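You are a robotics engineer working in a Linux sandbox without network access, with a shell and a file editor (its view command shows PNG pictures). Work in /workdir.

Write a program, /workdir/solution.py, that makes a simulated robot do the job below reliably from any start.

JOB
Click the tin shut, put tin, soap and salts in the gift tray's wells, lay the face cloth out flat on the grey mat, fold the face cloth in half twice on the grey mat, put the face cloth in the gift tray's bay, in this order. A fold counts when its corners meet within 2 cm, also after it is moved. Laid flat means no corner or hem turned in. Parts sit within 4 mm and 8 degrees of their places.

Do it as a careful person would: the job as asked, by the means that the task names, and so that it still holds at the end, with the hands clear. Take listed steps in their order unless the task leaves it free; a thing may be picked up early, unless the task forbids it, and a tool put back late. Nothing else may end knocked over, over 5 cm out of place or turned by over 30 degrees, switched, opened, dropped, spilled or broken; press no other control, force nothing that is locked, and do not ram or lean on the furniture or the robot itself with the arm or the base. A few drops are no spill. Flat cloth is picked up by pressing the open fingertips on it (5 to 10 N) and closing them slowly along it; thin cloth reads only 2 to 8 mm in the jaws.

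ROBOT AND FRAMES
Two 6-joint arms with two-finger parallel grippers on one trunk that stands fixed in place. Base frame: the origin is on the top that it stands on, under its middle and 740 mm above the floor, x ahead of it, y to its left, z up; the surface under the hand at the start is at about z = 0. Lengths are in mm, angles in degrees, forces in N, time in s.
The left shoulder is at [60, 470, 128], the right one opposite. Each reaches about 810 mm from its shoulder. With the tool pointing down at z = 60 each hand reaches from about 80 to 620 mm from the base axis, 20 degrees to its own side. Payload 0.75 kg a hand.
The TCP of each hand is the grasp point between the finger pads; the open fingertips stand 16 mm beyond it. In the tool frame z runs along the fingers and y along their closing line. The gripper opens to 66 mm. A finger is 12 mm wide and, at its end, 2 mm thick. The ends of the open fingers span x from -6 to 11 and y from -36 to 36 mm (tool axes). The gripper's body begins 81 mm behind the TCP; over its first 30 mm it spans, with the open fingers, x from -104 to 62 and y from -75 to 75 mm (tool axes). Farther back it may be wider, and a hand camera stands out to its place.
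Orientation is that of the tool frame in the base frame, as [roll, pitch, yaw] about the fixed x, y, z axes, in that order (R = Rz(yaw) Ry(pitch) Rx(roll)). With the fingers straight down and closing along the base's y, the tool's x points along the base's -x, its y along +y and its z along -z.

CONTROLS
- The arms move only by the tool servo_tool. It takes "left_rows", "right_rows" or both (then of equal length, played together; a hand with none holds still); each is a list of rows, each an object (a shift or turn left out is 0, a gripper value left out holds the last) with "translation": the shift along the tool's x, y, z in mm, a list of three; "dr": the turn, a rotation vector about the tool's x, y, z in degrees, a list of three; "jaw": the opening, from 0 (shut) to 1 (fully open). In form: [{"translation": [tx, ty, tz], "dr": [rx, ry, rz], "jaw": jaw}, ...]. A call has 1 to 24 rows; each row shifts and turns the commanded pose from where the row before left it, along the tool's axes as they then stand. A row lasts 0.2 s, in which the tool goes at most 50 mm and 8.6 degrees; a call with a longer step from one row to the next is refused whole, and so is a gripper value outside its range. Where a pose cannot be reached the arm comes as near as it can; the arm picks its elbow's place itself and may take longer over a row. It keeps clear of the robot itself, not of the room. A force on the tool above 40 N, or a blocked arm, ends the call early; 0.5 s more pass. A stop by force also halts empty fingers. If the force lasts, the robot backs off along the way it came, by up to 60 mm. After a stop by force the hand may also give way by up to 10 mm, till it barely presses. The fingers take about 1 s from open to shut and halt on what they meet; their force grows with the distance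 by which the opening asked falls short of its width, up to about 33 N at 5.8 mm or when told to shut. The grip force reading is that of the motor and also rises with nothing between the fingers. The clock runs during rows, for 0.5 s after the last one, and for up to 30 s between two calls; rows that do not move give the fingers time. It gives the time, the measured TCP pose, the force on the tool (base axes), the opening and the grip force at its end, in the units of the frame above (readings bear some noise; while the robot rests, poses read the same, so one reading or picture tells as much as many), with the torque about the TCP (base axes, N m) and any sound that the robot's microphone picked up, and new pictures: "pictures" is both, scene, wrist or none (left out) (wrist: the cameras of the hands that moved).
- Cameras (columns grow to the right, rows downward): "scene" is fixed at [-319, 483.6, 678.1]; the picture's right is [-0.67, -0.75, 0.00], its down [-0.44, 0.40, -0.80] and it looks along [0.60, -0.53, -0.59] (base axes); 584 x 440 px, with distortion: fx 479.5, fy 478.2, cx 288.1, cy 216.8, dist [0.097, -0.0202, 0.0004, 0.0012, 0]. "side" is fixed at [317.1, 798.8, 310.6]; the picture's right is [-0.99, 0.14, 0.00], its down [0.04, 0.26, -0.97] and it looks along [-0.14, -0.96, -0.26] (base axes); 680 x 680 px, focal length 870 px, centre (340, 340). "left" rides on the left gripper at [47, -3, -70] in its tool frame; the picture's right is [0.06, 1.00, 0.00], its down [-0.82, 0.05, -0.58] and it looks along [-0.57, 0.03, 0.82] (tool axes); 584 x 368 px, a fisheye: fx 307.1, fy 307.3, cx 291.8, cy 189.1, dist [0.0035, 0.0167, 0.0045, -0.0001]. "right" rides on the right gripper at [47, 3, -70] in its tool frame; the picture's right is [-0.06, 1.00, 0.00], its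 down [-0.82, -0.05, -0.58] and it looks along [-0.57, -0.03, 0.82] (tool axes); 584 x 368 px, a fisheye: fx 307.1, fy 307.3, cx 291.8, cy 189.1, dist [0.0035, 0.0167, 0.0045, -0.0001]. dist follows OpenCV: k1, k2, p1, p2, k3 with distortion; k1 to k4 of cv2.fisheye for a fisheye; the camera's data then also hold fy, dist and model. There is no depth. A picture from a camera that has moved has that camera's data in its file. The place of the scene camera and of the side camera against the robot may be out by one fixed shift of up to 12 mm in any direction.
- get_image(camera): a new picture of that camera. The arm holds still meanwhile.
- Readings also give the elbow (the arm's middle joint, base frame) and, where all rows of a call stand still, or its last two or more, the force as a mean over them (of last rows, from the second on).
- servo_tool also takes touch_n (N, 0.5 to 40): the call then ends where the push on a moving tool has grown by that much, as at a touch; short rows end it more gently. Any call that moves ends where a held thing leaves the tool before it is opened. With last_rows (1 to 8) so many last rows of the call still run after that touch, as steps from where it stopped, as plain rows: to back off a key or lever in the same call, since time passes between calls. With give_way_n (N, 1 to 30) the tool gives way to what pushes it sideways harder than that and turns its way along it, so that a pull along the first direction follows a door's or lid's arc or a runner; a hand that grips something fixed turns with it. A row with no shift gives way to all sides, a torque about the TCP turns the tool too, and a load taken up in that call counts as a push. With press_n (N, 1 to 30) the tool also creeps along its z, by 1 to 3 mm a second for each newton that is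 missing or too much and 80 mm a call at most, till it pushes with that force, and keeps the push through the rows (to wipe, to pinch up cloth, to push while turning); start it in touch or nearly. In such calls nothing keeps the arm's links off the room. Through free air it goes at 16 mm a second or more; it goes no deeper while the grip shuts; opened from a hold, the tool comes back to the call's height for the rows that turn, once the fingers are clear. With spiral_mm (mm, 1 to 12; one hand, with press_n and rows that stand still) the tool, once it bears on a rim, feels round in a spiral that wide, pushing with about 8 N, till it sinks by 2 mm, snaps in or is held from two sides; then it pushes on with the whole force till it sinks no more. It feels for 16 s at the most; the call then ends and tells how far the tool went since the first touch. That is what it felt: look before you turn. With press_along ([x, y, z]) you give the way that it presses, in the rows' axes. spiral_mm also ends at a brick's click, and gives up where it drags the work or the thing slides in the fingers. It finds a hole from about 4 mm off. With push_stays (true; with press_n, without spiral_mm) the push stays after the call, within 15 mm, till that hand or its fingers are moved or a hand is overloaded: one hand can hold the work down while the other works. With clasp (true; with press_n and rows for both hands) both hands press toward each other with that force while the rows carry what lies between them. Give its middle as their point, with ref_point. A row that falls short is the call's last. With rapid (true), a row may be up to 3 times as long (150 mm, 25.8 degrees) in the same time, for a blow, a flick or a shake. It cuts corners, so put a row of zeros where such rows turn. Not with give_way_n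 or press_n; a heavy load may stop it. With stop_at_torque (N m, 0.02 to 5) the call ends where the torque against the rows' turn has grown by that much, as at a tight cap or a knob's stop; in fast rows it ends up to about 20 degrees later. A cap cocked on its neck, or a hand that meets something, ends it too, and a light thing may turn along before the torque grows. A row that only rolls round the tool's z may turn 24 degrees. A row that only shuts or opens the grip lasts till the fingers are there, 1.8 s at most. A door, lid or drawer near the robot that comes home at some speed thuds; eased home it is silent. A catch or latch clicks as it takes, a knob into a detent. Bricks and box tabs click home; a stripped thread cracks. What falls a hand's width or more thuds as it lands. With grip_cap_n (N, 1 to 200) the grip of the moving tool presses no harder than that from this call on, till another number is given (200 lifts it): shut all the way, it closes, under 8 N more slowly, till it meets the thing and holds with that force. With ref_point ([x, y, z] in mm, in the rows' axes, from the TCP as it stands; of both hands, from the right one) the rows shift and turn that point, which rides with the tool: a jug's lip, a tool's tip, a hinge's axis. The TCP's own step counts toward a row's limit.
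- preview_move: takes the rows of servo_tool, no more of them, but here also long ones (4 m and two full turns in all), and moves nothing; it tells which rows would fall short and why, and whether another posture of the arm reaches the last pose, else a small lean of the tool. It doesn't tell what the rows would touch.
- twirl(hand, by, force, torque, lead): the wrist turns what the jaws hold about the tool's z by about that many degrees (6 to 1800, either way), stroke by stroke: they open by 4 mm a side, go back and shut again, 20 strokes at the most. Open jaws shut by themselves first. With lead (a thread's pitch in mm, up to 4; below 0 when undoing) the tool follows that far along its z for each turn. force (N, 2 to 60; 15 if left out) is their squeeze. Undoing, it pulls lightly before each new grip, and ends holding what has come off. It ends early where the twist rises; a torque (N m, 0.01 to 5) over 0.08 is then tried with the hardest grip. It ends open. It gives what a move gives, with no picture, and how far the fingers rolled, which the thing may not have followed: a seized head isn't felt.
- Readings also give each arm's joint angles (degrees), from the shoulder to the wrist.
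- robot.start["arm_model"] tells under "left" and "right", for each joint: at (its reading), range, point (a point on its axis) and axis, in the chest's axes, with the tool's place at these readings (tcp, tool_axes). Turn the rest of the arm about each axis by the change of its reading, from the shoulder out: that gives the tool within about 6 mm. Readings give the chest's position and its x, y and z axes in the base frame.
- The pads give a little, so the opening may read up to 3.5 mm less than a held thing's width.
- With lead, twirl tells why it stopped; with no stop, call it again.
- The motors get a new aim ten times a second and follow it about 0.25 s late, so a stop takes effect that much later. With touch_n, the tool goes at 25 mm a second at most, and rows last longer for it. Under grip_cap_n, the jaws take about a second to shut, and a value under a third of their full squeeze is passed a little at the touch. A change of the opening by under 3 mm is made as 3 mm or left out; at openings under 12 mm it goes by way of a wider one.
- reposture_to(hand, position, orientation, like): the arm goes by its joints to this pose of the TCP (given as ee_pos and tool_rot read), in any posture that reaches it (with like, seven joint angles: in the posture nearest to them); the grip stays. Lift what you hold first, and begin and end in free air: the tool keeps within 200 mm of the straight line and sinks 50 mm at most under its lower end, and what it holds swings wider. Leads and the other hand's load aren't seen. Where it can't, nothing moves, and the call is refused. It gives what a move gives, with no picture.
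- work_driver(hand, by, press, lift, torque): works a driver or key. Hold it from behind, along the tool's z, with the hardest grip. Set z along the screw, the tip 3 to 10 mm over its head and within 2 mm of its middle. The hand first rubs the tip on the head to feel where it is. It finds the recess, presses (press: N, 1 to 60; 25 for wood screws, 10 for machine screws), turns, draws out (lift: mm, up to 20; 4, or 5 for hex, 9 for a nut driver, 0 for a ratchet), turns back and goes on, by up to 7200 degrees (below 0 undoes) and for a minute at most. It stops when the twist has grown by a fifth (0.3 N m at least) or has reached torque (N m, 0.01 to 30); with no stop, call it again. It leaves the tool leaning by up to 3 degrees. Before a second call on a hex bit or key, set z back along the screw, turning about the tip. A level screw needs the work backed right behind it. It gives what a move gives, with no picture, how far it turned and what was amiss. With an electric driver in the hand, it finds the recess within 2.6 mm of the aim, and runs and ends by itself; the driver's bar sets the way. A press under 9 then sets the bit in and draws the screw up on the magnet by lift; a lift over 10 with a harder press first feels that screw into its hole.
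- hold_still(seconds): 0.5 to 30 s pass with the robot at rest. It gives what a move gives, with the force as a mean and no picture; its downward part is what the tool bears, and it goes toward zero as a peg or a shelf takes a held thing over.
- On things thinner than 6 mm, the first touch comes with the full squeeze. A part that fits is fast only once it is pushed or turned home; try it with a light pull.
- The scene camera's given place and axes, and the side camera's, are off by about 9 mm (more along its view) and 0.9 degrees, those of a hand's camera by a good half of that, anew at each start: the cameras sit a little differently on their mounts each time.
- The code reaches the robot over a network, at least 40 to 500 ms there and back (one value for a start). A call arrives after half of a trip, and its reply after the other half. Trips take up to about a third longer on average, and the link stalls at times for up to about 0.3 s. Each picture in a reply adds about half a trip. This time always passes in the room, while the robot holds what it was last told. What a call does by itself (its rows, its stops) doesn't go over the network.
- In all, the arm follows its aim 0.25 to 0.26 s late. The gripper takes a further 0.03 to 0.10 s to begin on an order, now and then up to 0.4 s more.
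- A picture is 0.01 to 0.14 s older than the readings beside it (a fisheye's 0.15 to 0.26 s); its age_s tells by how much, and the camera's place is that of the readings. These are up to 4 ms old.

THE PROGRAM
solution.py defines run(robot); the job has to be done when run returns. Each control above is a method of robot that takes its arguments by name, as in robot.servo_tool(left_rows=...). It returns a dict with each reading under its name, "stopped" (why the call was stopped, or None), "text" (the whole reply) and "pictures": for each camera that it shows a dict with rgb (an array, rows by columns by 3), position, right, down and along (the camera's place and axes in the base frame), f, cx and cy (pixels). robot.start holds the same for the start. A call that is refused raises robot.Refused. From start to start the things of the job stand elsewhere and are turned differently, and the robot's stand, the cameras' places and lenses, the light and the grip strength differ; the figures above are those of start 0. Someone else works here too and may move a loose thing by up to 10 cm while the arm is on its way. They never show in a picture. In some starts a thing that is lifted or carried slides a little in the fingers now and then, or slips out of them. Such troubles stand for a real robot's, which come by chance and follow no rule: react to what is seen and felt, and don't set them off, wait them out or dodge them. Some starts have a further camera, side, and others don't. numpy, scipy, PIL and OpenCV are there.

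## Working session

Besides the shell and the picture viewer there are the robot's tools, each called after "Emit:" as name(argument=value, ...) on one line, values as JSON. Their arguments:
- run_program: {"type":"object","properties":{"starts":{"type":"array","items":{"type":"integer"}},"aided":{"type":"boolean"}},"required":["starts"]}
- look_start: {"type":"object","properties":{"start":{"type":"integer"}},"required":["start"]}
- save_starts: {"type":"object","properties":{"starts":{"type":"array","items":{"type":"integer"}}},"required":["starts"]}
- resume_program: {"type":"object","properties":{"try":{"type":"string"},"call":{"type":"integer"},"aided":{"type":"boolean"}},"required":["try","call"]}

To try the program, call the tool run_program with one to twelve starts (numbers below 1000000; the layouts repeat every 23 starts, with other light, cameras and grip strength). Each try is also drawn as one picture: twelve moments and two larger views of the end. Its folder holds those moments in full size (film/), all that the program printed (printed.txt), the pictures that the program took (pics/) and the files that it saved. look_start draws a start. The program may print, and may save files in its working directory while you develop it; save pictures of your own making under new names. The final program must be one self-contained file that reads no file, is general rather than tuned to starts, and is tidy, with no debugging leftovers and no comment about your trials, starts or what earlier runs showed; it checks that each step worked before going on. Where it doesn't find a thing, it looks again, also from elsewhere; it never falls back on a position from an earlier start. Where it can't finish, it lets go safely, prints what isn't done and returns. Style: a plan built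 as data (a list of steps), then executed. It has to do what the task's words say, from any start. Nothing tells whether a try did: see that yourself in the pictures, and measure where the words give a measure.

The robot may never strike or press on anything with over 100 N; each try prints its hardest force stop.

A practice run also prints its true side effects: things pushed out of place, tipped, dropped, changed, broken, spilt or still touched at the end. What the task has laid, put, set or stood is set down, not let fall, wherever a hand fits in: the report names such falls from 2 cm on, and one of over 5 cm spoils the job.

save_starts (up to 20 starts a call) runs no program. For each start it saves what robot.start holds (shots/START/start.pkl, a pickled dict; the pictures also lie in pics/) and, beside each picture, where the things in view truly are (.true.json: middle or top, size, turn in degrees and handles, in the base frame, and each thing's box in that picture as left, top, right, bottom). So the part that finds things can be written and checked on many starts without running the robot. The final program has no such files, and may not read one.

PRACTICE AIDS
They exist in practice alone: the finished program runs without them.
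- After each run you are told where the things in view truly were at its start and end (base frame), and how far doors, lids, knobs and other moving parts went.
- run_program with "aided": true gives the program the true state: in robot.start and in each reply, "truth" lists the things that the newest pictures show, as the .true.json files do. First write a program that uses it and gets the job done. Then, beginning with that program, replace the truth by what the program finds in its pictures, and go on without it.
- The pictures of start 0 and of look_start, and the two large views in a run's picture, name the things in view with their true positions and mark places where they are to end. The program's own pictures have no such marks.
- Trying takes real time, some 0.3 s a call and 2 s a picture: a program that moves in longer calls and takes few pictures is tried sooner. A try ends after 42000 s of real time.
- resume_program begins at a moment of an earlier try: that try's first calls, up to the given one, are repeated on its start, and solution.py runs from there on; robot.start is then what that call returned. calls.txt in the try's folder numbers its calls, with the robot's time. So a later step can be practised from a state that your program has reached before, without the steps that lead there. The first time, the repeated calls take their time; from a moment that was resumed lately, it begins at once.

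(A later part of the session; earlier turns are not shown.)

```bash
cd /workdir; cat src/d_world.py src/e_cloth_view.py
```

```text
# ---------------------------------------------------------------- looking and calibrating

HAND_POINTS = np.array([[x, y, z] for x, y, z in (
    (3, -36, 12), (3, 36, 12), (3, -50, -45), (3, 50, -45), (25, -75, -85), (25, 75, -85), (-25, -75, -85),
    (-25, 75, -85), (62, 0, -85), (-104, -25, -95), (-104, 25, -95), (-104, 0, -140), (0, 0, -140), (0, 0, -200))])


def room_for_hand(pose, bases):
    """How far a hand at this pose stays from the mast and the arms' bases."""
    points = carry(tool_frame(pose), HAND_POINTS)
    mast = norm(points[:, :2] + np.outer(np.maximum(points[:, 2] - 80, 0), [0.3, 0]))
    room = (mast - np.interp(points[:, 2], [60, 75, 95, 110], [50, 35, 35, 24])).min()
    for base in bases:
        room = min(room, (norm(points[:, :2] - base) - np.where(points[:, 2] < 25, 112, 78)).min())
    return room


def room_between(first, second):
    """How far two hands at these poses stay from each other."""
    way = unit(first[:2] - second[:2])
    near, far = (carry(tool_frame(pose), HAND_POINTS)[:, :2] @ way for pose in (second, first))
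    return far.min() - near.max()


class Sighting:
    """A shape seen by a hand's camera, with the arm's readings at that moment."""

    def __init__(self, arm, thing, fit, play):
        self.arm, self.thing, self.local = arm, thing, fit.local
        self.joints, self.read = arm.joints, arm.read
        spread = 0.36 * np.linalg.inv(fit.information + np.diag([1e-3] * 3 + [1e-2] * 3))
        spread += np.diag(np.repeat(play, 3) ** 2)
        self.whiten = np.linalg.cholesky(np.linalg.inv(spread)).T


class World:
    """Where tray and mat are, and the arms' calibration against them."""

    def __init__(self, rig):
        self.rig = rig
        self.arms = (rig.left, rig.right)
        self.places = {}
        self.sightings = []

    @property
    def tray(self):
        return self.places[TRAY]

    @property
    def mat(self):
        return self.places[MAT]

    def can_stand(self, arm, pose, room=15):
        return room_for_hand(pose, [other.base for other in self.arms]) > room and arm.reaches(pose)

    def headroom(self, pose):
        """How far the hand's body stays above the tray and the filled wells."""
        points = carry(inverse(self.tray) @ tool_frame(pose), HAND_POINTS[2:])
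        tops = np.where(outside_box(points, (0, 0), TRAY_SIZE) < 12, TRAY_TOP, 0.0)
        tops[outside_box(points, (0, TIN_WELL[1]), (186, 60)) < 18] = 68
        return (points[:, 2] - tops).min()

    def rest_pose(self, arm):
        """Out of the other arm's way, high over the table."""
        point = arm.base + [210, -0.1 * arm.base[1]]
        return stance(point, 220, arm.outward(point))

    def park(self, arm, **options):
        rest = self.rest_pose(arm)
        if norm(arm.goal[:3] - rest[:3]) > 5 and not self.travel(arm, rest, **options):
            free = stance(arm.goal[:2] + [60, 0], arm.goal[2] + 80, arm.goal[3])
            if not (self.rig.go(arm, free, speed=80) and self.travel(arm, rest, **options)):
                raise Trouble("the " + arm.side + " arm is held up")

    def within_reach(self, arm, pose):
        """The pose, drawn at its height toward the arm's rest as far as it must be."""
        way = (self.rest_pose(arm) - pose) * [1, 1, 0, 1, 1, 1]
        return next((pose + way * share for share in np.arange(0, 1, 0.04) if arm.reaches(pose + way * share)), pose)

    def travel(self, arm, pose, height=110, speed=220, **options):
        """Go to a pose by way of a safe height."""
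        path = []
        if norm(pose[:2] - arm.goal[:2]) > 30:
            first, last = (shifted(end, up=max(height - end[2], 0)) for end in (arm.goal, pose))
            count = math.ceil(max(norm((last - first)[:3]) / 88, norm((last - first)[3:]) / 21))
            shares = np.linspace(0, 1, count + 1)[int(arm.goal[2] >= height):count + int(pose[2] < height)]
            path = [self.within_reach(arm, first + (last - first) * share) for share in shares]
        return self.rig.go(arm, *path, pose, speed=speed, **options)

    def vantage(self, arm, target, distance, twist, tilt, aim):
        """A pose near the wished one whose camera sees `target` at the angle `aim` from the fingers' line."""
        wishes = sorted(((abs(more) / 30 + abs(lean) / 8 + (1 - near) * 14, more, lean, near)
                         for more in range(-150, 151, 30) for lean in (-16, -8, 0, 8, 16, 32, 48)
                         for near in (1.0, 0.9, 0.8)))
        for _, more, lean, near in wishes:
            yaw = arm.outward(target) + twist + more
            pose = stance((0, 0), 0, yaw, heading(yaw) * (tilt + lean))
            tool = tool_frame(pose)
            sight = tool[:3, :3] @ turn([0, -aim, 0])[:, 2]
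            pose[:3] += raised(target, 0) - sight * distance * near - carry(tool, arm.mount[:3, 3])
            if pose[2] > 100 and abs(tilt + lean) < 40 and self.can_stand(arm, pose, 40):
                return pose
        return None

    def camera(self, arm):
        """The arm's newest picture, placed by the calibration."""
        if arm.side not in self.rig.reply["pictures"]:
            self.rig.stay([arm], 2, pictures="wrist")
        camera = Camera(self.rig.reply["pictures"][arm.side])
        camera.place = arm.true_tool() @ arm.mount
        return camera

    def look(self, arm, target, distance, twist, tilt, aim=30):
        """A picture of the target by that arm's camera, or None if it cannot get there."""
        pose = self.vantage(arm, target, distance, twist, tilt, aim)
        if pose is None:
            return None
        other = self.arms[arm is self.arms[0]]
        if norm(other.goal[:2] - pose[:2]) < 330:
            self.park(other)
        self.travel(arm, pose, rest=2, jaw=FULL_GAP, pictures="wrist")
        return self.camera(arm)

    def clear_for(self, thing, camera):
        """The pixels in which nothing known hides the thing's edges."""
        clear = clear_mask(camera.rgb) & ~ndimage.binary_dilation(cloth_mask(camera.rgb), iterations=4)
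        if thing is MAT and TRAY in self.places:
            clear &= ~box_mask(camera, self.tray, TRAY_SIZE, TRAY_TOP, 15)
        return clear

    def level(self, place):
        return flat_frame(place[0, 3], place[1, 3], bearing(place[:, 0]))

    def discover(self, arm, thing, spots, part):
        """Search the table for a thing, from one spot after another."""
        for spot, twist in spots:
            for enough in (part, 0.7 * part):
                camera = self.look(arm, spot, 430, twist, -28)
                if camera is None:
                    break
                fit = thing.find(camera, self.clear_for(thing, camera))
                if thing.trusts(fit, enough):
                    self.places[thing] = self.level(camera.place @ fit.local)
                    self.note(arm, thing, fit)
                    return True
                if not thing.trusts(fit, 0.2):
                    break
                spot = (camera.place @ fit.local)[:2, 3]
        return False

    def note(self, arm, thing, fit):
        self.sightings.append(Sighting(arm, thing, fit, (0.1, 0.05) if thing is None else (0.7, 0.15)))
        self.adjust()

    def sight(self, arm, thing, camera):
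        """Add the picture's view of a thing that is already known to the calibration."""
        clear = self.clear_for(thing, camera)
        fit = max((thing.fit(camera, self.places[thing], reach, clear) for reach in (8, 24)),
                  key=lambda fit: fit.agreed)
        if thing.trusts(fit, 0.25) and norm((camera.place @ fit.local - self.places[thing])[:3, 3]) < 45:
            self.note(arm, thing, fit)
            return True
        return False

    def follow_tray(self, camera, hidden=False, search=False):
        """Update the tray's place from a picture; False if the picture does not bear it out."""
        clear = clear_mask(camera.rgb) & ~ndimage.binary_dilation(cloth_mask(camera.rgb) | hidden, iterations=4)
        fits = [TRAY.fit(camera, self.tray, reach, clear, True) for reach in (8, 24)]
        if search and max(fit.share for fit in fits) < 0.5:
            fits += [TRAY.fit(camera, place, 12, clear, True) for place in TRAY.search(camera, clear)]
        for fit in sorted(fits, key=lambda fit: -fit.agreed * fit.share):
            place = self.level(camera.place @ fit.local)
            moved = norm((place - self.tray)[:2, 3])
            share, agreed = (0.2, 14) if moved < 2 else (0.3, 25) if moved < 8 else (0.5, 70)
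            print("   tray", fit.agreed, "%.2f" % fit.share, (inverse(self.tray) @ place)[:2, 3])  # DEBUG
            if fit.share > share and fit.agreed > agreed:
                self.places[TRAY] = place
                return True
        return False

    def sight_fingers(self, arm, camera):
        """Tie the camera to the fingertips that it sees."""
        fit = finger_edges(arm.gap).fit(camera, camera.place @ inverse(arm.mount), 8, np.ones(camera.rgb.shape[:2]))
        if fit.share > 0.8:
            self.note(arm, None, fit)

    def adjust(self):
        """Fit joint offsets, camera mounts and the things' places to all sightings."""
        things = list(self.places)
        priors = np.tile([1.0, 0.7, 0.7, 2.5, 2.5, 2.5, 5, 5, 5, 0.5, 0.5, 0.5], 2)

        def unpack(values):
            arms = {arm: (part[:6], arm.given_mount @ nudge(part[6:]))
                    for arm, part in zip(self.arms, values[:24].reshape(2, 12))}
            places = {thing: self.places[thing] @ flat_frame(*part)
                      for thing, part in zip(things, values[24:].reshape(-1, 3))}
            return arms, places

        def misses(values):
            arms, places = unpack(values)
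            rows = [values[:24] / priors]
            for seen in self.sightings:
                offsets, mount = arms[seen.arm]
                expected = inverse(mount)
                if seen.thing is not None:
                    expected = expected @ inverse(seen.arm.correction(seen.joints, offsets) @ seen.read)
                    expected = expected @ places[seen.thing]
                miss = expected @ inverse(seen.local)
                rows.append(seen.whiten @ np.r_[miss[:3, 3], turn_of(miss[:3, :3])])
            return np.concatenate(rows)

        mounts = [inverse(arm.given_mount) @ arm.mount for arm in self.arms]
        values = [np.r_[arm.offsets, mount[:3, 3], turn_of(mount[:3, :3])] for arm, mount in zip(self.arms, mounts)]
        solved = least_squares(misses, np.concatenate(values + [np.zeros(3 * len(things))]),
                               loss="soft_l1", f_scale=2.0, max_nfev=12, ftol=1e-3)
        arms, self.places = unpack(solved.x)
        for arm, (offsets, mount) in arms.items():
            before = arm.pose()
            arm.offsets, arm.mount = offsets, mount
            arm.goal = arm.goal + arm.pose() - before
        print("   adjust", len(self.sightings), "chi %.2f" % np.abs(solved.fun).mean(), np.abs(solved.fun).max().round(1), solved.x[:24], self.tray[:2, 3])  # DEBUG

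    def survey(self):
        """Find tray and mat, and calibrate each arm on several views of them."""
        left, right = self.arms
        self.rig.move({arm: [self.rest_pose(arm)] for arm in self.arms}, speed=220, jaw=FULL_GAP)
        if not self.discover(left, TRAY, [((260, 170), 90), ((260, 20), 150), ((200, 280), -150), ((400, 170), 150),
                                          ((150, 120), 150)], 0.45):
            raise Trouble("the gift tray was not found")
        for distance, twist, tilt in ((350, 150, -25), (260, 60, -5), (240, -30, 0), (330, -130, -15)):
            camera = self.look(left, self.tray[:2, 3], distance, twist, tilt)
            if camera is not None and self.sight(left, TRAY, camera) and tilt >= -5:
                camera.place = left.true_tool() @ left.mount
                self.sight_fingers(left, camera)
        if not self.discover(right, MAT, [((190, -170), -150), ((190, -170), 150), ((300, -250), -150),
                                          ((250, -50), -150), ((250, -350), 150)], 0.5):
            raise Trouble("the grey mat was not found")
        between = (self.tray[:2, 3] + self.mat[:2, 3]) / 2
        for arm, target, distance, twist, tilt in (
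                (right, self.mat[:2, 3], 370, -60, -20), (right, between, 350, 0, 10),
                (right, self.mat[:2, 3], 400, 60, -20), (right, self.mat[:2, 3], 310, 150, -5),
                (left, between, 380, -150, -35), (left, self.mat[:2, 3], 370, 0, 12)):
            camera = self.look(arm, target, distance, twist, tilt)
            for thing in (MAT, TRAY) if camera is not None else ():
                self.sight(arm, thing, camera)
                camera.place = arm.true_tool() @ arm.mount
            if camera is not None and arm is right and tilt >= -5:
                self.sight_fingers(arm, camera)


# ---------------------------------------------------------------- the cloth in pictures

CLOTH_SIDE, CLOTH_HEIGHT, LAYER = 280.0, 3.0, 6.0


def fit_line(points):
    """A point on the best line, its direction (first point to last) and the points' scatter."""
    middle = points.mean(0)
    _, spread, axes = np.linalg.svd(points - middle, full_matrices=False)
    return middle, axes[0] * np.sign(axes[0] @ (points[-1] - points[0])), spread[1] / math.sqrt(len(points))


def meeting(point_a, way_a, point_b, way_b):
    return point_a + way_a * ((point_b - point_a) @ across(way_b)) / (way_a @ across(way_b) + 1e-9)


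class Corner:
    """A corner of the cloth's outline; `flaw` is small for a true corner that lies flat."""

    def __init__(self, point, inward, angle, flaw):
        self.point, self.inward, self.angle, self.flaw = point, inward, angle, flaw

    def inside(self, depth):
        return self.point + depth * heading(self.inward)


def outside_polygon(points, polygon):
    """How far each point lies outside a polygon; below 0 inside it."""
    polygon = np.asarray(polygon, np.float32)
    return np.array([-cv2.pointPolygonTest(polygon, (float(x), float(y)), True) for x, y in points])


class Sheet:
    """The four-sided figure that fits an outline. Its corners: far right, far left, near left, near right."""

    def __init__(self, outline):
        corners = cv2.boxPoints(cv2.minAreaRect(outline.astype(np.float32))).astype(float)
        corners = np.array(sorted(corners, key=lambda corner: (bearing(corner - corners.mean(0)) + 90) % 360))
        for reach in (16, 6, 4):
            lines = [self.edge(outline, a, b, reach) for a, b in zip(corners, np.roll(corners, -1, 0))]
            corners = np.array([meeting(*lines[k - 1], *lines[k]) for k in range(4)])
        self.corners, self.middle = corners, corners.mean(0)
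        self.sides = norm(np.roll(corners, -1, 0) - corners)
        self.ahead = unit(corners[0] + corners[1] - corners[2] - corners[3])
        self.size = np.array([self.sides[1::2].mean(), self.sides[::2].mean()])
        self.misfit = max(np.abs(outside_polygon(outline, corners)).max(), outside_polygon(corners, outline).max() - 2)

    @staticmethod
    def edge(outline, start, end, reach):
        way = unit(end - start)
        share = (outline - start) @ way / norm(end - start)
        near = (np.abs((outline - start) @ across(way)) < reach) & (np.abs(share - 0.5) < 0.44)
        return fit_line(outline[near][np.argsort(share[near])])[:2] if near.sum() > 12 else (start, way)

    def corner(self, index):
        return Corner(self.corners[index], bearing(self.middle - self.corners[index]), 90.0, 0.0)


class ClothView:
    """The cloth's outline on the table, anticlockwise in steps of 2 mm, from one picture."""

    STEP = 2.0

    def __init__(self, camera, z=CLOTH_HEIGHT, surely=False):
        self.camera, self.clear = camera, clear_mask(camera.rgb, 3, surely)
        self.outline, self.open = np.zeros((0, 2)), np.zeros(0, bool)
        pink, glare = cloth_mask(camera.rgb), camera.rgb.min(2) > 232
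        labels, _ = ndimage.label(pink | glare)
        patches = []
        for label in np.flatnonzero(np.bincount(labels[pink], minlength=1) > 300):
            pixels = np.argwhere(pink & (labels == label))[:, ::-1]
            middle = camera.on_plane(pixels.mean(0), z)
            if -120 < middle[0] < 620 and abs(middle[1]) < 750:
                patches.append((labels == label) & hull_mask(pixels, pink.shape))
        self.mask = ndimage.binary_fill_holes(max(patches, key=np.sum)) if patches else None
        if patches:
            self.trace(z)

    def trace(self, z):
        fine = cv2.resize(cv2.GaussianBlur(self.mask.astype(np.float32), (0, 0), 0.6), None, fx=3, fy=3)
        contours, _ = cv2.findContours((fine > 0.5).astype(np.uint8), cv2.RETR_EXTERNAL, cv2.CHAIN_APPROX_NONE)
        pixels = ndimage.gaussian_filter1d((max(contours, key=len)[:, 0] - 1) / 3, 2, axis=0, mode="wrap")
        points = self.camera.on_plane(pixels, z)[:, :2]
        free = sample(self.clear.astype(np.uint8), pixels, 0) > 0
        if cv2.contourArea(points.astype(np.float32), True) < 0:
            points, free = points[::-1], free[::-1]
        along = np.r_[0, np.cumsum(np.minimum(norm(np.diff(points, axis=0)), 10))]
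        marks = np.arange(0, along[-1], self.STEP)
        self.outline = np.stack([np.interp(marks, along, values) for values in points.T], -1)
        self.open = np.interp(marks, along, free) > 0.99

    @property
    def whole(self):
        return len(self.open) > 0 and self.open.mean() > 0.99

    @property
    def area(self):
        return cv2.contourArea(self.outline.astype(np.float32)) if len(self.outline) else 0.0

    @property
    def middle(self):
        moments = cv2.moments(self.outline.astype(np.float32))
        return np.array([moments["m10"], moments["m01"]]) / moments["m00"]

    def front(self, way, depth):
        """The point `depth` inside the outline, straight that way from its middle."""
        ray = self.middle + np.outer(np.arange(0, 260, 2.0), way)
        return ray[max(np.flatnonzero(outside_polygon(ray, self.outline) < -depth), default=0)]

    def corner_near(self, corner, legs, reach=45.0):
        """The corner expected near that point, whose two edges run about along `legs`; None if it does not show."""
        if not len(self.outline):
            return None
        normals = across(unit(np.roll(self.outline, -2, 0) - np.roll(self.outline, 2, 0)))
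        ways = unit(legs)
        edges = [self.outline[self.open & (normals @ other > 0.85)] for other in ways[::-1]]
        shifts = np.arange(-reach, reach + 1, 3.0)
        best = (0.0, None)
        for angle in range(-16, 17, 2):
            axes = ways @ turn([0, 0, angle])[:2, :2].T
            votes = []
            for edge, order, length in zip(edges, (1, -1), norm(legs)):
                along, off = ((edge - corner) @ np.linalg.inv(axes[::order])).T
                within = np.abs(along - shifts[:, None] - length / 2) < length / 2
                votes.append(within @ np.exp(-((off[:, None] - shifts) / 3) ** 2))
            score = votes[0] * votes[1].T
            if score.max() > best[0]:
                best = (score.max(), corner + shifts[list(np.unravel_index(score.argmax(), score.shape))] @ axes, axes)
        if best[0] < 40:
            return None
        _, corner, axes = best
        lines = []
        for edge, way, length in zip(edges, axes, norm(legs)):
            along = (edge - corner) @ way
            near = (np.abs((edge - corner) @ across(way)) < 4) & (along > 0) & (along < length)
            points = edge[near][np.argsort(along[near])]
            lines.append(fit_line(points)[:2] if np.ptp(along[near]) > 35 else (points.mean(0), way))
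        return meeting(*lines[0], *lines[1])

    def full_square(self):
        """The corners of the square that the cloth would cover if it lay open."""
        best = (-1.0, None)
        for angle in range(90):
            axes = np.array([heading(angle), heading(angle + 90)])
            local = self.outline @ axes.T
            ends = np.array([np.percentile(local, 2, 0) + CLOTH_SIDE / 2, np.percentile(local, 98, 0) - CLOTH_SIDE / 2])
            for x, y in np.ndindex(2, 2):
                centre = np.array([ends[x, 0], ends[y, 1]])
                score = np.exp(-(outside_box(local, centre, (CLOTH_SIDE, CLOTH_SIDE)) / 4) ** 2).sum()
                if score > best[0]:
                    best = (score, box_corners(centre, (CLOTH_SIDE, CLOTH_SIDE)) @ axes)
        return best[1]

    def corners(self, leg=34):
        """The outline's sharp corners, the best first."""
        count, far, near = len(self.outline), round(leg / self.STEP), 3
        if count < 4 * far:
            return []
        before, after = (unit(np.roll(self.outline, shift, 0) - self.outline) for shift in (7, -7))
        bend = np.where((across(after) * before).sum(1) > 0, (before * after).sum(1), -1)
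        found = []
        for index in np.flatnonzero((bend > -0.62) & (bend == ndimage.maximum_filter1d(bend, 13, mode="wrap"))):
            legs = [(index + way * np.arange(near, far + 1)) % count for way in (-1, 1)]
            if not self.open[(index + np.arange(-10, 11)) % count].all():
                continue
            legs = [leg[np.logical_and.accumulate(self.open[leg])] for leg in legs]
            (point_a, way_a, scatter_a), (point_b, way_b, scatter_b) = (fit_line(self.outline[leg]) for leg in legs)
            point = meeting(point_a, way_a, point_b, way_b)
            angle = math.degrees(math.acos(np.clip(way_a @ way_b, -1, 1)))
            flaw = abs(angle - 90) / 10 + scatter_a + scatter_b + norm(self.outline - point).min() / 2
            found.append(Corner(point, bearing(way_a + way_b), angle, flaw))
        return sorted(found, key=lambda corner: corner.flaw)
```

```bash
cd /workdir; cat dev/e22.py; cat dev/logwrap.py; cat dev/t48.py; cat dev/t36.py
```

```text
def pack3(F,kind,inset,depth,swing,force=6,press=0,gap=66):
    hands,arm,W=F.hands,F.left,F.world
    sq=Sheet(F.view.outline); fr,fl,nl,nr=sq.corners; legs=unit(sq.corners[[1,3]]-nl)
    along,inward={'b':(legs[0],legs[1]),'d':(legs[1],legs[0]),'x':(across(unit(legs.sum(0))),unit(legs.sum(0)))}[kind]
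    if kind!='x': inward=across(along)*np.sign(across(along)@inward)
    g=nl+along*inset+inward*(depth-gap/2); diag=unit(legs.sum(0))
    grip=None
    for lean in range(0,40,4):
        for yaw in (bearing(along)+180,bearing(along)):
            for s in (1,-1):
                p=swung(stance(g,0,arm.facing(g,yaw),along*s*lean),inward*swing)
                if grip is None and hands.fits(arm,p) and hands.fits(arm,shifted(p,up=60)): grip=p
    print('! grip',grip.round())
    W.park(F.right); W.travel(arm,shifted(grip,up=60),jaw=gap,rest=2,pictures='wrist')
    seen=hands.close_view(arm,LAYER).corner_near(nl,legs*60); print('! stack',None if seen is None else (seen-nl).round(1),uv(F,diag,nl))
    if seen is not None: grip=shifted(grip,seen-nl)
    hands.pinch({arm:grip},14,force,gap); z=arm.pose()[2]
    print('!  took',arm.gap,(arm.pose()-grip)[:3].round(),uv(F,diag,nl),tell(F))
    off=sq.middle-inward*(gap/2-4)-g; hanging=165; paths=[]; tray=W.tray
    for q in range(4):
        spin=wrap(bearing(tray[:,0])+45+90*q-bearing(diag)); R=turn([0,0,spin])[:2,:2]; d=R@diag
        end=carry(tray,raised(BAY_CENTRE,0))[:2]-R@off
        end=stance(end,BAY_FLOOR+z+2,arm.facing(end,grip[3]+spin),R@grip[4:])
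        path=[hands.leaned(arm,shifted(end,d*hanging*run,hanging*rise),most=21) for run,rise in((1,1.35),(1,1),(0.9,0.75),(0.6,0.45),(0.3,0.2),(0.1,0.06),(0,0))]
        if all(p is not None for p in path): paths.append((abs(path[0][3]-arm.goal[3])+6*norm(np.array(path)[:,4:]-end[4:]).max(),path,d))
    _,path,d=min(paths,key=lambda p:p[0])
    hands.carry({arm:[hands.reach(arm,shifted(grip,diag*run,rise)) for run,rise in((3,45),(25,110),(70,180),(90,225))]},90)
    print('!  hang',arm.gap,tell(F))
    W.travel(arm,path[0],height=225,speed=120)
    hands.carry({arm:path[1:]},90)
    print('!  laid',arm.gap,tell(F))
    hands.rig.stay([arm],5,jaw=gap)
    print('!  open',tell(F))
    hands.rise([arm])
    print('!  bay',uv(F,d),tell(F),carry(inverse(W.tray),trueC(F))[:,:2].mean(0).round())
    hands.view(arm,carry(W.tray,raised(BAY_CENTRE,0))[:2],BAY_FLOOR+3*LAYER,0.6)
def run(robot):
    n=variant(); v=dict(VAR[n]); F=restore(robot,42,v.pop('S'),'9'); print('! V',VAR[n],tell(F))
    try: pack3(F,**v)
    except Trouble as e: print('! trouble',e)
ECHO=900
VAR=[dict(S=53,kind='b',inset=30,depth=52,swing=13),dict(S=53,kind='d',inset=32,depth=52,swing=13),dict(S=53,kind='x',inset=0,depth=58,swing=13)]


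import pickle as _pickle, time as _time
np.set_printoptions(suppress=True, linewidth=200, precision=1)
class _Log:
    def __init__(s, robot):
        s._r = robot; s.start = robot.start; s.Refused = robot.Refused; s.n = 0
        s.f = open('log.pkl', 'wb'); s.t0 = _time.time(); s.note(dict(name='start', kw={}, out=robot.start))
    def note(s, rec):
        _pickle.dump(rec, s.f); s.f.flush()
    def __getattr__(s, name):
        def call(**kw):
            out = getattr(s._r, name)(**kw); s.n += 1; s._last = out
            s.note(dict(name=name, kw=kw, out=out, wall=_time.time() - s.t0))
            if name != 'preview_move' and 'time_s' in out:
                line = '#%d t%.1f w%.0f' % (s.n, out['time_s'], _time.time() - s.t0)
                for h in ('left', 'right'):
                    if h + '_rows' in kw:
                        line += ' %s %s F%s g%.1f/%.0f' % (h[0].upper(), np.array(out[h + '_ee_pos']), np.array(out[h + '_ft_force']).round(0), out[h + '_finger_gap'], out[h + '_grasp_force'])
                extra = [l for l in out['text'].split('\n') if l and not l.startswith(('time_s', 'left_', 'right_', 'chest', 'left joints', 'right joints'))]
                print(line, list(out.get('pictures') or {}) or '', ' | '.join(extra)[:260], flush=True)
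            else:
                print('#%d' % s.n, name, kw.get('camera', ''), flush=True)
            return out
        return call
def truth(reply, name):
    return next((t for t in reply.get('truth', []) if t['name'] == name), None)
_run = run
def run(robot):
    import sys, traceback
    real = sys.stdout; sys.stdout = open('trace.txt', 'w', buffering=1); log = _Log(robot)
    try:
        return _run(log)
    except BaseException:
        traceback.print_exc(file=sys.stdout); raise
    finally:
        sys.stdout.close(); sys.stdout = real
        print('wall %.0f s' % (_time.time() - log.t0), '|', ' / '.join(l.strip() for l in open('trace.txt') if l.startswith('!'))[:int(globals().get("ECHO",1500))])
import sys,re,glob,numpy as np
np.set_printoptions(suppress=True,linewidth=200,precision=1)
def q(l): return np.array([[int(x) for x in m] for m in re.findall(r'(-?\d+),(-?\d+),(-?\d+)',l)[:4]],float)
def four(l):
    m=re.search(r'<4:(\d+) al\[(.*?)\] ac\[(.*?)\] z\[(.*?)\]',l)
    return None if not m else (int(m[1]),np.array([m[k].split() for k in(2,3,4)],float).T)
f=lambda v:' '.join('%3.0f'%x for x in np.ravel(v))
def desc(Q): return '%s |%s |%s'%(f((Q[0]-Q[1])[:2]),f((Q[2]-Q[3])[:2]),f((Q[:2].mean(0)-Q[2:].mean(0))[:2]))
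import os; TAGS=os.environ.get('T','bay').split(',')
print('start variant         | fold1 R(s,x) L(s,x) | max c0-c1 | c2-c3 | mov-lie  z0 || bay max ...'); R=[]
for run in sys.argv[1:]:
  for d in sorted(glob.glob('/workdir/runs/%03d_*'%int(run)),key=lambda d:int(d.split('start')[1])):
    T=[l[1:].strip() for l in open(d+'/trace.txt') if l.startswith('!')]; g=lambda t:[l for l in T if l.startswith(t)]
    row='%3s %-16s'%(d.split('start')[1],' '.join(g('V')[0].split()[2:]) if g('V') else '')
    D=[l for l in g('done') if not four(l)]
    if D: Q=q(D[-1]); a,b=Q[1]-Q[0],Q[2]-Q[3]; row+='|'+f([a[1],a[0],b[1],b[0]])
    else: row+='|'+' '*15
    for tag in (g('wiped') or g('done'),*(g(t) for t in TAGS)):
        if tag and four(tag[-1]): m,Q=four(tag[-1]); row+=' ||%3d: %s z%2d'%(m,desc(Q),Q[0,2])
    print(row,*g('trouble'),*g('could'))
exec(open('/workdir/dev/lib.py').read())
# fixed-camera crops round the cloth at '!' tags: run:start,... tags cols scale [half]
ims=[];labs=[]; half=int(sys.argv[5]) if len(sys.argv)>5 else 110
for rs in sys.argv[1].split(','):
    run,s=rs.split(':'); d='/workdir/runs/%03d_start%s'%(int(run),s); L=load(d); n=0; marks=[]
    for l in open(d+'/trace.txt'):
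        if l.startswith('#'): n=int(l.split()[0][1:])
        if l.startswith('!'): marks.append((l[1:].split()[0],n))
    for tag in sys.argv[2].split(','):
        name,_,k=tag.partition(':')
        try: n=[n for t,n in marks if t==name][int(k or 0)]
        except IndexError: ims.append(np.zeros((300,400,3),np.uint8)); labs.append(rs+' -'); continue
        i=next(i for i in range(n,-1,-1) if L[i]['name']=='get_image'); o=L[i]['out']; pic=list(o['pictures'].values())[0]; c=Camera(pic)
        t=truth(o,'face cloth'); p=np.array(t['centre'],float) if t else np.array([200,-100,10.]); x,y=c.pixels(p); r=half*c.focal[0]/norm(p-c.place[:3,3])
        M=np.array([[200/r,0,200-x*200/r],[0,200/r,150-y*200/r]]); ims.append(cv2.warpAffine(bgr(c.rgb),M,(400,300),flags=cv2.INTER_CUBIC)); labs.append('%s #%d %s'%(rs,i,tag))
montage(ims,'/workdir/tmp/m1.png',int(sys.argv[3]),float(sys.argv[4]),labs)
```

```bash
cd /workdir; cat src/g_packer.py
```

```text
# ---------------------------------------------------------------- handling tin, lid, soap and salts

class Hold:
    """A part in the jaws: its frame in the tool's, and how the camera saw it when it was taken."""

    def __init__(self, part, local, seen):
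        self.part, self.local, self.seen = part, local, seen

    def pose(self, foot, yaw):
        """The hand's pose that has the part's foot at this point."""
        pose = stance(foot, foot[2], yaw)
        pose[:3] += foot - (tool_frame(pose) @ self.local)[:3, 3]
        return pose


class Packer:
    """The left hand's work with the small parts."""

    VIEWS = ((270, 60, -5), (270, -60, -5), (330, 150, -15), (330, -130, -15), (400, 0, -25), (400, 120, -30))

    def __init__(self, world):
        self.world, self.rig, self.arm = world, world.rig, world.rig.left
        self.places = {}
        self.seated = set()

    # ------------------------------------------------------------ seeing

    def ground(self, point):
        """The height of what a part would stand on at a point; None far from the tray."""
        local = carry(inverse(self.world.tray), raised(point, 0))
        if outside_box(local, (0, 0), TRAY_SIZE) > 0:
            return 0.0 if norm(local) < 350 and norm(point[:2]) > 65 else None
        return BAY_FLOOR if outside_box(local, BAY_CENTRE, BAY_SIZE) < 0 else TRAY_TOP

    def well(self, part):
        centre, depth = WELLS[part]
        return self.world.tray @ flat_frame(*centre, 0, TRAY_TOP - depth)

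    def picture(self, hold=None, search=False):
        """The newest picture; the tray's place is brought up to date from it."""
        camera = self.world.camera(self.arm)
        places = dict(self.places)
        if hold:
            places[hold.part] = self.arm.true_tool() @ hold.local
        hidden = sum(cover(camera, carry(place, part.bulk)) for part, place in places.items()) > 0
        self.tray_seen = self.world.follow_tray(camera, hidden, search)
        self.places.update({part: self.well(part) for part in self.seated})
        return camera

    def spot(self, part, camera, hold=None, least=0.55):
        """Update a part's place from a picture if it shows better than `least`; its score then, else 0."""
        view = PartView(part, camera)
        if hold:
            view.clear &= ~ndimage.binary_dilation(hold.part.colour(camera.rgb) > 0.3, iterations=3)
        place, score = view.near(self.places[part]) if part in self.places else (None, 0.0)
        if score < 0.8:
            elsewhere = view.search(self.ground)
            place, score = elsewhere if elsewhere[1] > score + 0.12 else (place, score)
        print("   spot", part.name, "%.2f" % score, None if place is None else carry(inverse(self.world.tray), place[:3, 3]))  # DEBUG
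        if score <= least:
            return 0.0
        self.places[part] = place
        return score

    def find(self, *parts):
        """Look over the tray, from further places if need be, till all these parts have shown well."""
        scores = dict.fromkeys(parts, 0.55)
        for distance, twist, tilt in self.VIEWS:
            if self.world.look(self.arm, carry(self.world.tray, raised(BAY_CENTRE, 0)), distance, twist, tilt):
                camera = self.picture(search=True)
                for part in {*self.places, *parts} - self.seated if self.tray_seen else ():
                    least = scores.get(part, 0.8)
                    scores[part] = self.spot(part, camera, least=min(least, 0.85)) or least
                if min(scores.values()) >= 0.8:
                    return
        missing = [part.name for part in parts if scores[part] == 0.55]
        if missing:
            raise Trouble(" and ".join(missing) + " could not be found")

    def in_jaws(self, part, local):
        """Where the newest picture shows the held part in the tool's frame, or None."""
        camera = Camera(self.rig.reply["pictures"][self.arm.side])
        camera.place = self.arm.mount
        seen, score = PartView(part, camera).near(local, rises=True)
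        print("   in jaws", "%.2f" % score, seen[:3, 3] - local[:3, 3], self.arm.gap)  # DEBUG
        return seen if score > 0.5 and self.arm.gap > part.width - 6 else None

    # ------------------------------------------------------------ planning

    def finger_room(self, part, pose, opening):
        """How far the opened fingers stay from the other parts and from the tray's walls."""
        fingers = pose[:2] + np.outer([-1, 1], across(heading(pose[3]))) * (opening / 2 + 3)
        room = [norm(fingers - place[:2, 3]).min() - other.radius - 6 - 0.3 * (place[2, 3] + other.height - pose[2])
                for other, place in self.places.items()
                if other is not part and place[2, 3] + other.height > pose[2] - 3
                and norm(place[:2, 3] - pose[:2]) > 15]
        if pose[2] < TRAY_TOP + 1.5:
            local = carry(inverse(self.world.tray), raised(fingers, 0))
            walls = np.maximum(-outside_box(local, BAY_CENTRE, BAY_SIZE), outside_box(local, (0, 0), TRAY_SIZE))
            room.append(walls.min() - 7)
        return min(room + [10.0])

    def best_stance(self, part, place, opening, goal=None):
        """The hand's pose for a part at `place` that also suits `goal`; a round part is not turned on the way."""
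        goal = place if goal is None else goal
        spin = 0 if part.round else wrap(bearing(goal[:, 1]) - bearing(place[:, 1]), 180)
        over_walls = np.clip(TRAY_TOP + 2 - place[2, 3], part.grip_height, max(part.height - 8, part.grip_height))
        choices = []
        for more in range(0, 360, 15 if part.round else 180):
            yaw = self.arm.facing(place[:2, 3], bearing(place[:, 1]) + more)
            for height in {part.grip_height, over_walls}:
                first, last = (stance(spot[:2, 3], spot[2, 3] + height, yaw + turned)
                               for spot, turned in ((place, 0), (goal, spin)))
                room = min(self.finger_room(part, first, opening), self.finger_room(part, last, part.width + 12))
                choices.append((abs(yaw + spin / 2 - self.arm.outward(first)) / 60 + height / 4 - room, first, last))
        for _, first, last in sorted(choices, key=lambda choice: choice[0]):
            if self.world.can_stand(self.arm, first, 20) and self.world.can_stand(self.arm, last, 20):
                return first
        if goal is place:
            raise Trouble(part.name + " is out of reach")
        return self.best_stance(part, place, opening)

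    def route(self, hold, start, end):
        """A path of poses that keeps the held part and the fingers clear of the other parts."""
        foot = min((tool_frame(pose) @ hold.local)[2, 3] for pose in (start, end))
        tall = [(other, place) for other, place in self.places.items() if place[2, 3] + other.height > foot - 4]
        reach = max(hold.part.radius, hold.part.width / 2 + 12) + 5
        for side in sorted(range(-120, 121, 20), key=abs):
            middle = shifted((start + end) / 2, across(unit(end[:2] - start[:2])) * side)
            if self.world.can_stand(self.arm, middle) and all(
                    distance_to_leg(place[:2, 3], a[:2], b[:2]) > other.radius + reach
                    for other, place in tall for a, b in ((start, middle), (middle, end))):
                return [start, middle, end]
        rise = max([place[2, 3] + other.height + 8 - foot for other, place in tall] + [0])
        return [shifted(start, up=rise), shifted(end, up=rise), end]

    def free_spot(self, part):
        """The place in the bay that is farthest from its walls and from the other parts."""
        def room(place):
            walls = -outside_box(carry(inverse(self.world.tray), place[:3, 3]), BAY_CENTRE, BAY_SIZE)
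            return min([walls] + [norm(other[:2, 3] - place[:2, 3]) - 30
                                  for key, other in self.places.items() if key is not part])
        return max((self.world.tray @ flat_frame(BAY_CENTRE[0] + x, BAY_CENTRE[1] + y, 0, BAY_FLOOR)
                    for x in range(-50, 51, 25) for y in range(-50, 51, 25)), key=room)

    # ------------------------------------------------------------ acting

    def rise(self, jaw=None):
        pose = self.arm.goal
        self.rig.go(self.arm, shifted(pose, up=max(95 - pose[2], 30)), speed=120, jaw=jaw)

    def pick(self, part, goal=None):
        """Take a part after two close looks at it; None if it is not where it was or is not held."""
        arm, opening = self.arm, min(part.width + 20, FULL_GAP)
        grasp = self.best_stance(part, self.places[part], opening, goal)
        top = self.places[part][2, 3] + part.height
        hover = shifted(grasp, heading(grasp[3]) * (-35 if part is SALTS else 0), max(85, top + 25) - grasp[2])
        self.world.travel(arm, hover, height=95, jaw=FULL_GAP, rest=2, pictures="wrist")
        for close in (False, True):
            before = self.places[part]
            if (not self.spot(part, self.picture(), least=0.4)
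                    or norm((self.places[part] - before)[:2, 3]) > (4 if close else 15)):
                self.rise()
                return None
            place = self.places[part]
            grasp[:2] = place[:2, 3]
            if not part.round:
                grasp[3] += wrap(bearing(place[:, 1]) - grasp[3], 180)
            if not close:
                self.rig.go(arm, shifted(grasp, up=top + 9 - grasp[2]), speed=90, rest=2, pictures="wrist")
        self.rig.lower(arm, grasp, (10, 4.5, 0), jaw=opening)
        self.rig.stay([arm], 3, jaw=0, pictures="wrist")
        local = inverse(arm.true_tool()) @ flat_frame(*place[:2, 3], arm.pose()[3] + 90, place[2, 3])
        local[1, 3] = 0
        seen = self.in_jaws(part, local)
        if seen is None:
            self.let_go(part)
            return None
        del self.places[part]
        return Hold(part, seen if norm((seen - local)[:3, 3]) > 6 else local, seen)

    def let_go(self, part):
        self.rig.stay([self.arm], jaw=min(part.width + 12, FULL_GAP))
        self.rise()

    def bring(self, hold, place, rim, aside=0.0):
        """Carry the held part over `place`, or `aside` of it, a little above `rim`; False if it is lost."""
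        arm, part, now = self.arm, hold.part, self.arm.goal
        yaw = now[3] + (0 if part.round else wrap(bearing(place[:, 1]) - now[3], 180))
        seated = hold.pose(place[:3, 3], yaw)
        if not self.world.can_stand(arm, seated) or self.finger_room(part, seated, part.width + 12) < 0:
            yaw = self.best_stance(part, place, part.width + 12)[3]
        point = place[:2, 3] + heading(yaw) * aside
        tops = [other[2, 3] + key.height - 6 for key, other in self.places.items()
                if aside and norm(other[:2, 3] - point) < key.radius + part.radius + 15]
        end = hold.pose(raised(point, max(rim, TRAY_TOP, *tops) + 14), yaw)
        start = shifted(now, up=max(end[2] - now[2], 0))
        return self.rig.go(arm, start, *self.route(hold, start, end), speed=90, rest=2, pictures="wrist")

    def slide(self, hold):
        """Allow for what the part has slid in the jaws; how far it slid, or None if it is gone."""
        seen = self.in_jaws(hold.part, hold.seen) if self.arm.side in self.rig.reply["pictures"] else None
        if seen is None:
            return None
        slid = (seen - hold.seen)[:3, 3] * [1, 0, 1]
        if norm(slid) > 1.2:
            hold.local, hold.seen = frame(slid) @ hold.local, seen
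        return norm(slid)

    def feel_in(self, hold, place, rim):
        """Lower the part into a seat, circling lightly on its rim; True if it got down to `place`."""
        arm = self.arm
        yaw = arm.goal[3] + (0 if hold.part.round else wrap(bearing(place[:, 1]) - arm.goal[3], 180))
        mouth, depth = hold.pose(raised(place[:2, 3], rim), yaw), rim - place[2, 3]
        circles = [shifted(mouth, heading(45 * k) * (1.2 + 0.11 * k), -2 - 0.09 * k) for k in range(16)]
        if not (self.rig.lower(arm, mouth, (9.5, 5.5, 2)) and self.rig.play(
                {arm: [mouth] + [shifted(mouth, up=-2)] * 2 + circles + [shifted(mouth, up=-5)] * 3})):
            return False
        print("   felt", arm.pose() - mouth, arm.force)  # DEBUG
        if arm.pose()[2] > mouth[2] - 2.2:
            return False
        mouth[:2] = (mouth[:2] + arm.pose()[:2]) / 2
        self.rig.lower(arm, mouth, (-depth,))
        print("   down", arm.pose() - mouth, arm.force)  # DEBUG
        return arm.pose()[2] < mouth[2] - depth + 2.5

    def set_down(self, hold):
        """Put the held part back on the bay's floor."""
        place = self.free_spot(hold.part)
        if self.bring(hold, place, TRAY_TOP) and self.slide(hold) is not None:
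            self.rig.lower(self.arm, hold.pose(place[:3, 3], self.arm.goal[3]), (6, -1))
        self.places[hold.part] = place
        self.let_go(hold.part)

    def seat(self, part):
        """The frame that a part is to get to, and the height of the rim round it."""
        if part is LID:
            tin = self.places[TIN]
            return tin @ frame([0, 0, TIN.height - 6.5]), tin[2, 3] + TIN.height
        return self.well(part), TRAY_TOP

    def deliver(self, part):
        """Carry a part into its seat, which is looked at once more on the way, and let it go."""
        hold = self.pick(part, self.seat(part)[0])
        if hold is None:
            return False
        touched = False
        for _ in range(4):
            place, rim = self.seat(part)
            self.bring(hold, place, rim, 40 if part is LID else 0)
            slid = self.slide(hold)
            if slid is None:
                self.rise(jaw=FULL_GAP)
                return False
            camera = self.picture(hold, search=True)
            if not (self.spot(TIN, camera, hold) if part is LID else self.tray_seen) or (touched and slid > 2.5):
                break
            if norm((self.seat(part)[0] - place)[:2, 3]) > 10:
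                continue
            place, rim = self.seat(part)
            if part is LID and not (self.bring(hold, place, rim) and self.slide(hold) is not None):
                continue
            if self.feel_in(hold, place, rim):
                self.let_go(part)
                if part is not LID:
                    self.places[part] = place
                return True
            touched = True
        self.set_down(hold)
        return False

    # ------------------------------------------------------------ the steps

    def press_lid(self):
        """Press the lid home with shut fingers, harder till it snaps."""
        arm, place = self.arm, self.places[SHUT_TIN]
        touch = stance(place[:2, 3], place[2, 3] + SHUT_TIN.height + 2, arm.goal[3])
        self.world.travel(arm, shifted(touch, up=25), jaw=0, rest=4)
        self.rig.lower(arm, touch, (8, 2))
        snaps = self.rig.snaps
        for force in (14, 30):
            if self.rig.snaps == snaps:
                self.rig.stay([arm], 12, press_n=force)
        self.rise()

    def shut_tin(self):
        self.find(TIN, LID, SOAP, SALTS)
        for _ in range(5):
            snaps = self.rig.snaps
            if self.deliver(LID):
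                self.places[SHUT_TIN] = self.places.pop(TIN)
                if self.rig.snaps == snaps:
                    self.press_lid()
                if self.rig.snaps > snaps:
                    return
                self.places[TIN] = self.places.pop(SHUT_TIN)
                self.places[LID] = self.places[TIN] @ frame([0, 0, TIN.height - 4])
                hold = self.pick(LID)
                if hold:
                    self.set_down(hold)
            self.find(TIN, LID)
        raise Trouble("the tin did not click shut")

    def sits_in_well(self, part):
        """Whether a close look shows the part down in its well."""
        for _ in range(2):
            pose = self.best_stance(part, self.well(part), 0)
            self.world.travel(self.arm, stance(pose[:2] - heading(pose[3]) * 30, 100, pose[3]), height=100,
                              jaw=FULL_GAP, rest=2, pictures="wrist")
            before = self.world.tray
            camera = self.picture(search=True)
            if norm((self.world.tray - before)[:2, 3]) < 10:
                break
        place, score = PartView(part.sunk(WELLS[part][1]), camera).near(self.well(part), rises=True)
        off = inverse(self.well(part)) @ place
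        print("!  sits", part.name, "%.2f" % score, off[:3, 3], "%.1f" % bearing(off[:, 0]))  # DEBUG
        return score > 0.55 and norm(off[:2, 3]) < 5 and off[2, 3] < 0.65 * WELLS[part][1]

    def find_tray(self):
        for distance, twist, tilt in self.VIEWS:
            if self.world.look(self.arm, self.world.tray[:2, 3], distance + 40, twist, tilt):
                self.picture(search=True)
                if self.tray_seen:
                    return
        raise Trouble("the gift tray could not be found")

    def wall_grip(self, shift):
        """A pose astride the bay's wall, as nearly in line with the tray's middle and the shift as may be."""
        tray, half = self.world.tray, np.array(TRAY_SIZE) / 2 - 3
        spots = [((side * half[0], y), 90) for side in (-1, 1) for y in range(-115, 11, 25)]
        spots += [((x, -half[1]), 0) for x in range(-75, 76, 25)]
        spots = [(carry(tray, raised(local, 0))[:2], bearing(tray[:, 0]) + yaw) for local, yaw in spots]
        for point, yaw in sorted(spots, key=lambda spot: abs((spot[0] - tray[:2, 3]) @ across(shift))):
            pose = stance(point, BAY_FLOOR + 7, self.arm.facing(point, yaw, 180))
            if all(self.world.can_stand(self.arm, shifted(pose, share * shift), 30) for share in (0, 1)):
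                return pose
        raise Trouble("the gift tray's wall is out of reach")

    def slide_tray(self, point):
        """Slide the tray by its wall till its middle is at that point."""
        for _ in range(4):
            self.find_tray()
            shift = point - self.world.tray[:2, 3]
            print("!  tray off", shift, "%.1f" % bearing(self.world.tray[:, 0]))  # DEBUG
            if norm(shift) < 8:
                return
            pose = self.wall_grip(shift)
            self.world.travel(self.arm, shifted(pose, up=45), jaw=26, rest=3)
            if self.rig.lower(self.arm, pose, (18, 0)):
                self.rig.stay([self.arm], 3, jaw=0)
                if self.arm.gap > 2 and self.rig.go(self.arm, shifted(pose, shift), speed=50):
                    self.world.places[TRAY] = frame(raised(shift, 0)) @ self.world.tray
                self.rig.stay([self.arm], 2, jaw=24)
            self.rise()
        raise Trouble("the gift tray would not slide")

    def fill_well(self, part):
        for attempt in range(6):
            if attempt or part not in self.places:
                self.find(part)
            over_well = norm((self.places[part] - self.well(part))[:2, 3]) < 8
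            if over_well and self.sits_in_well(part) or self.deliver(part) and self.sits_in_well(part):
                self.seated.add(part)
                return
            print("! again", part.name)  # DEBUG
        raise Trouble(part.name + " did not go into the well")
```

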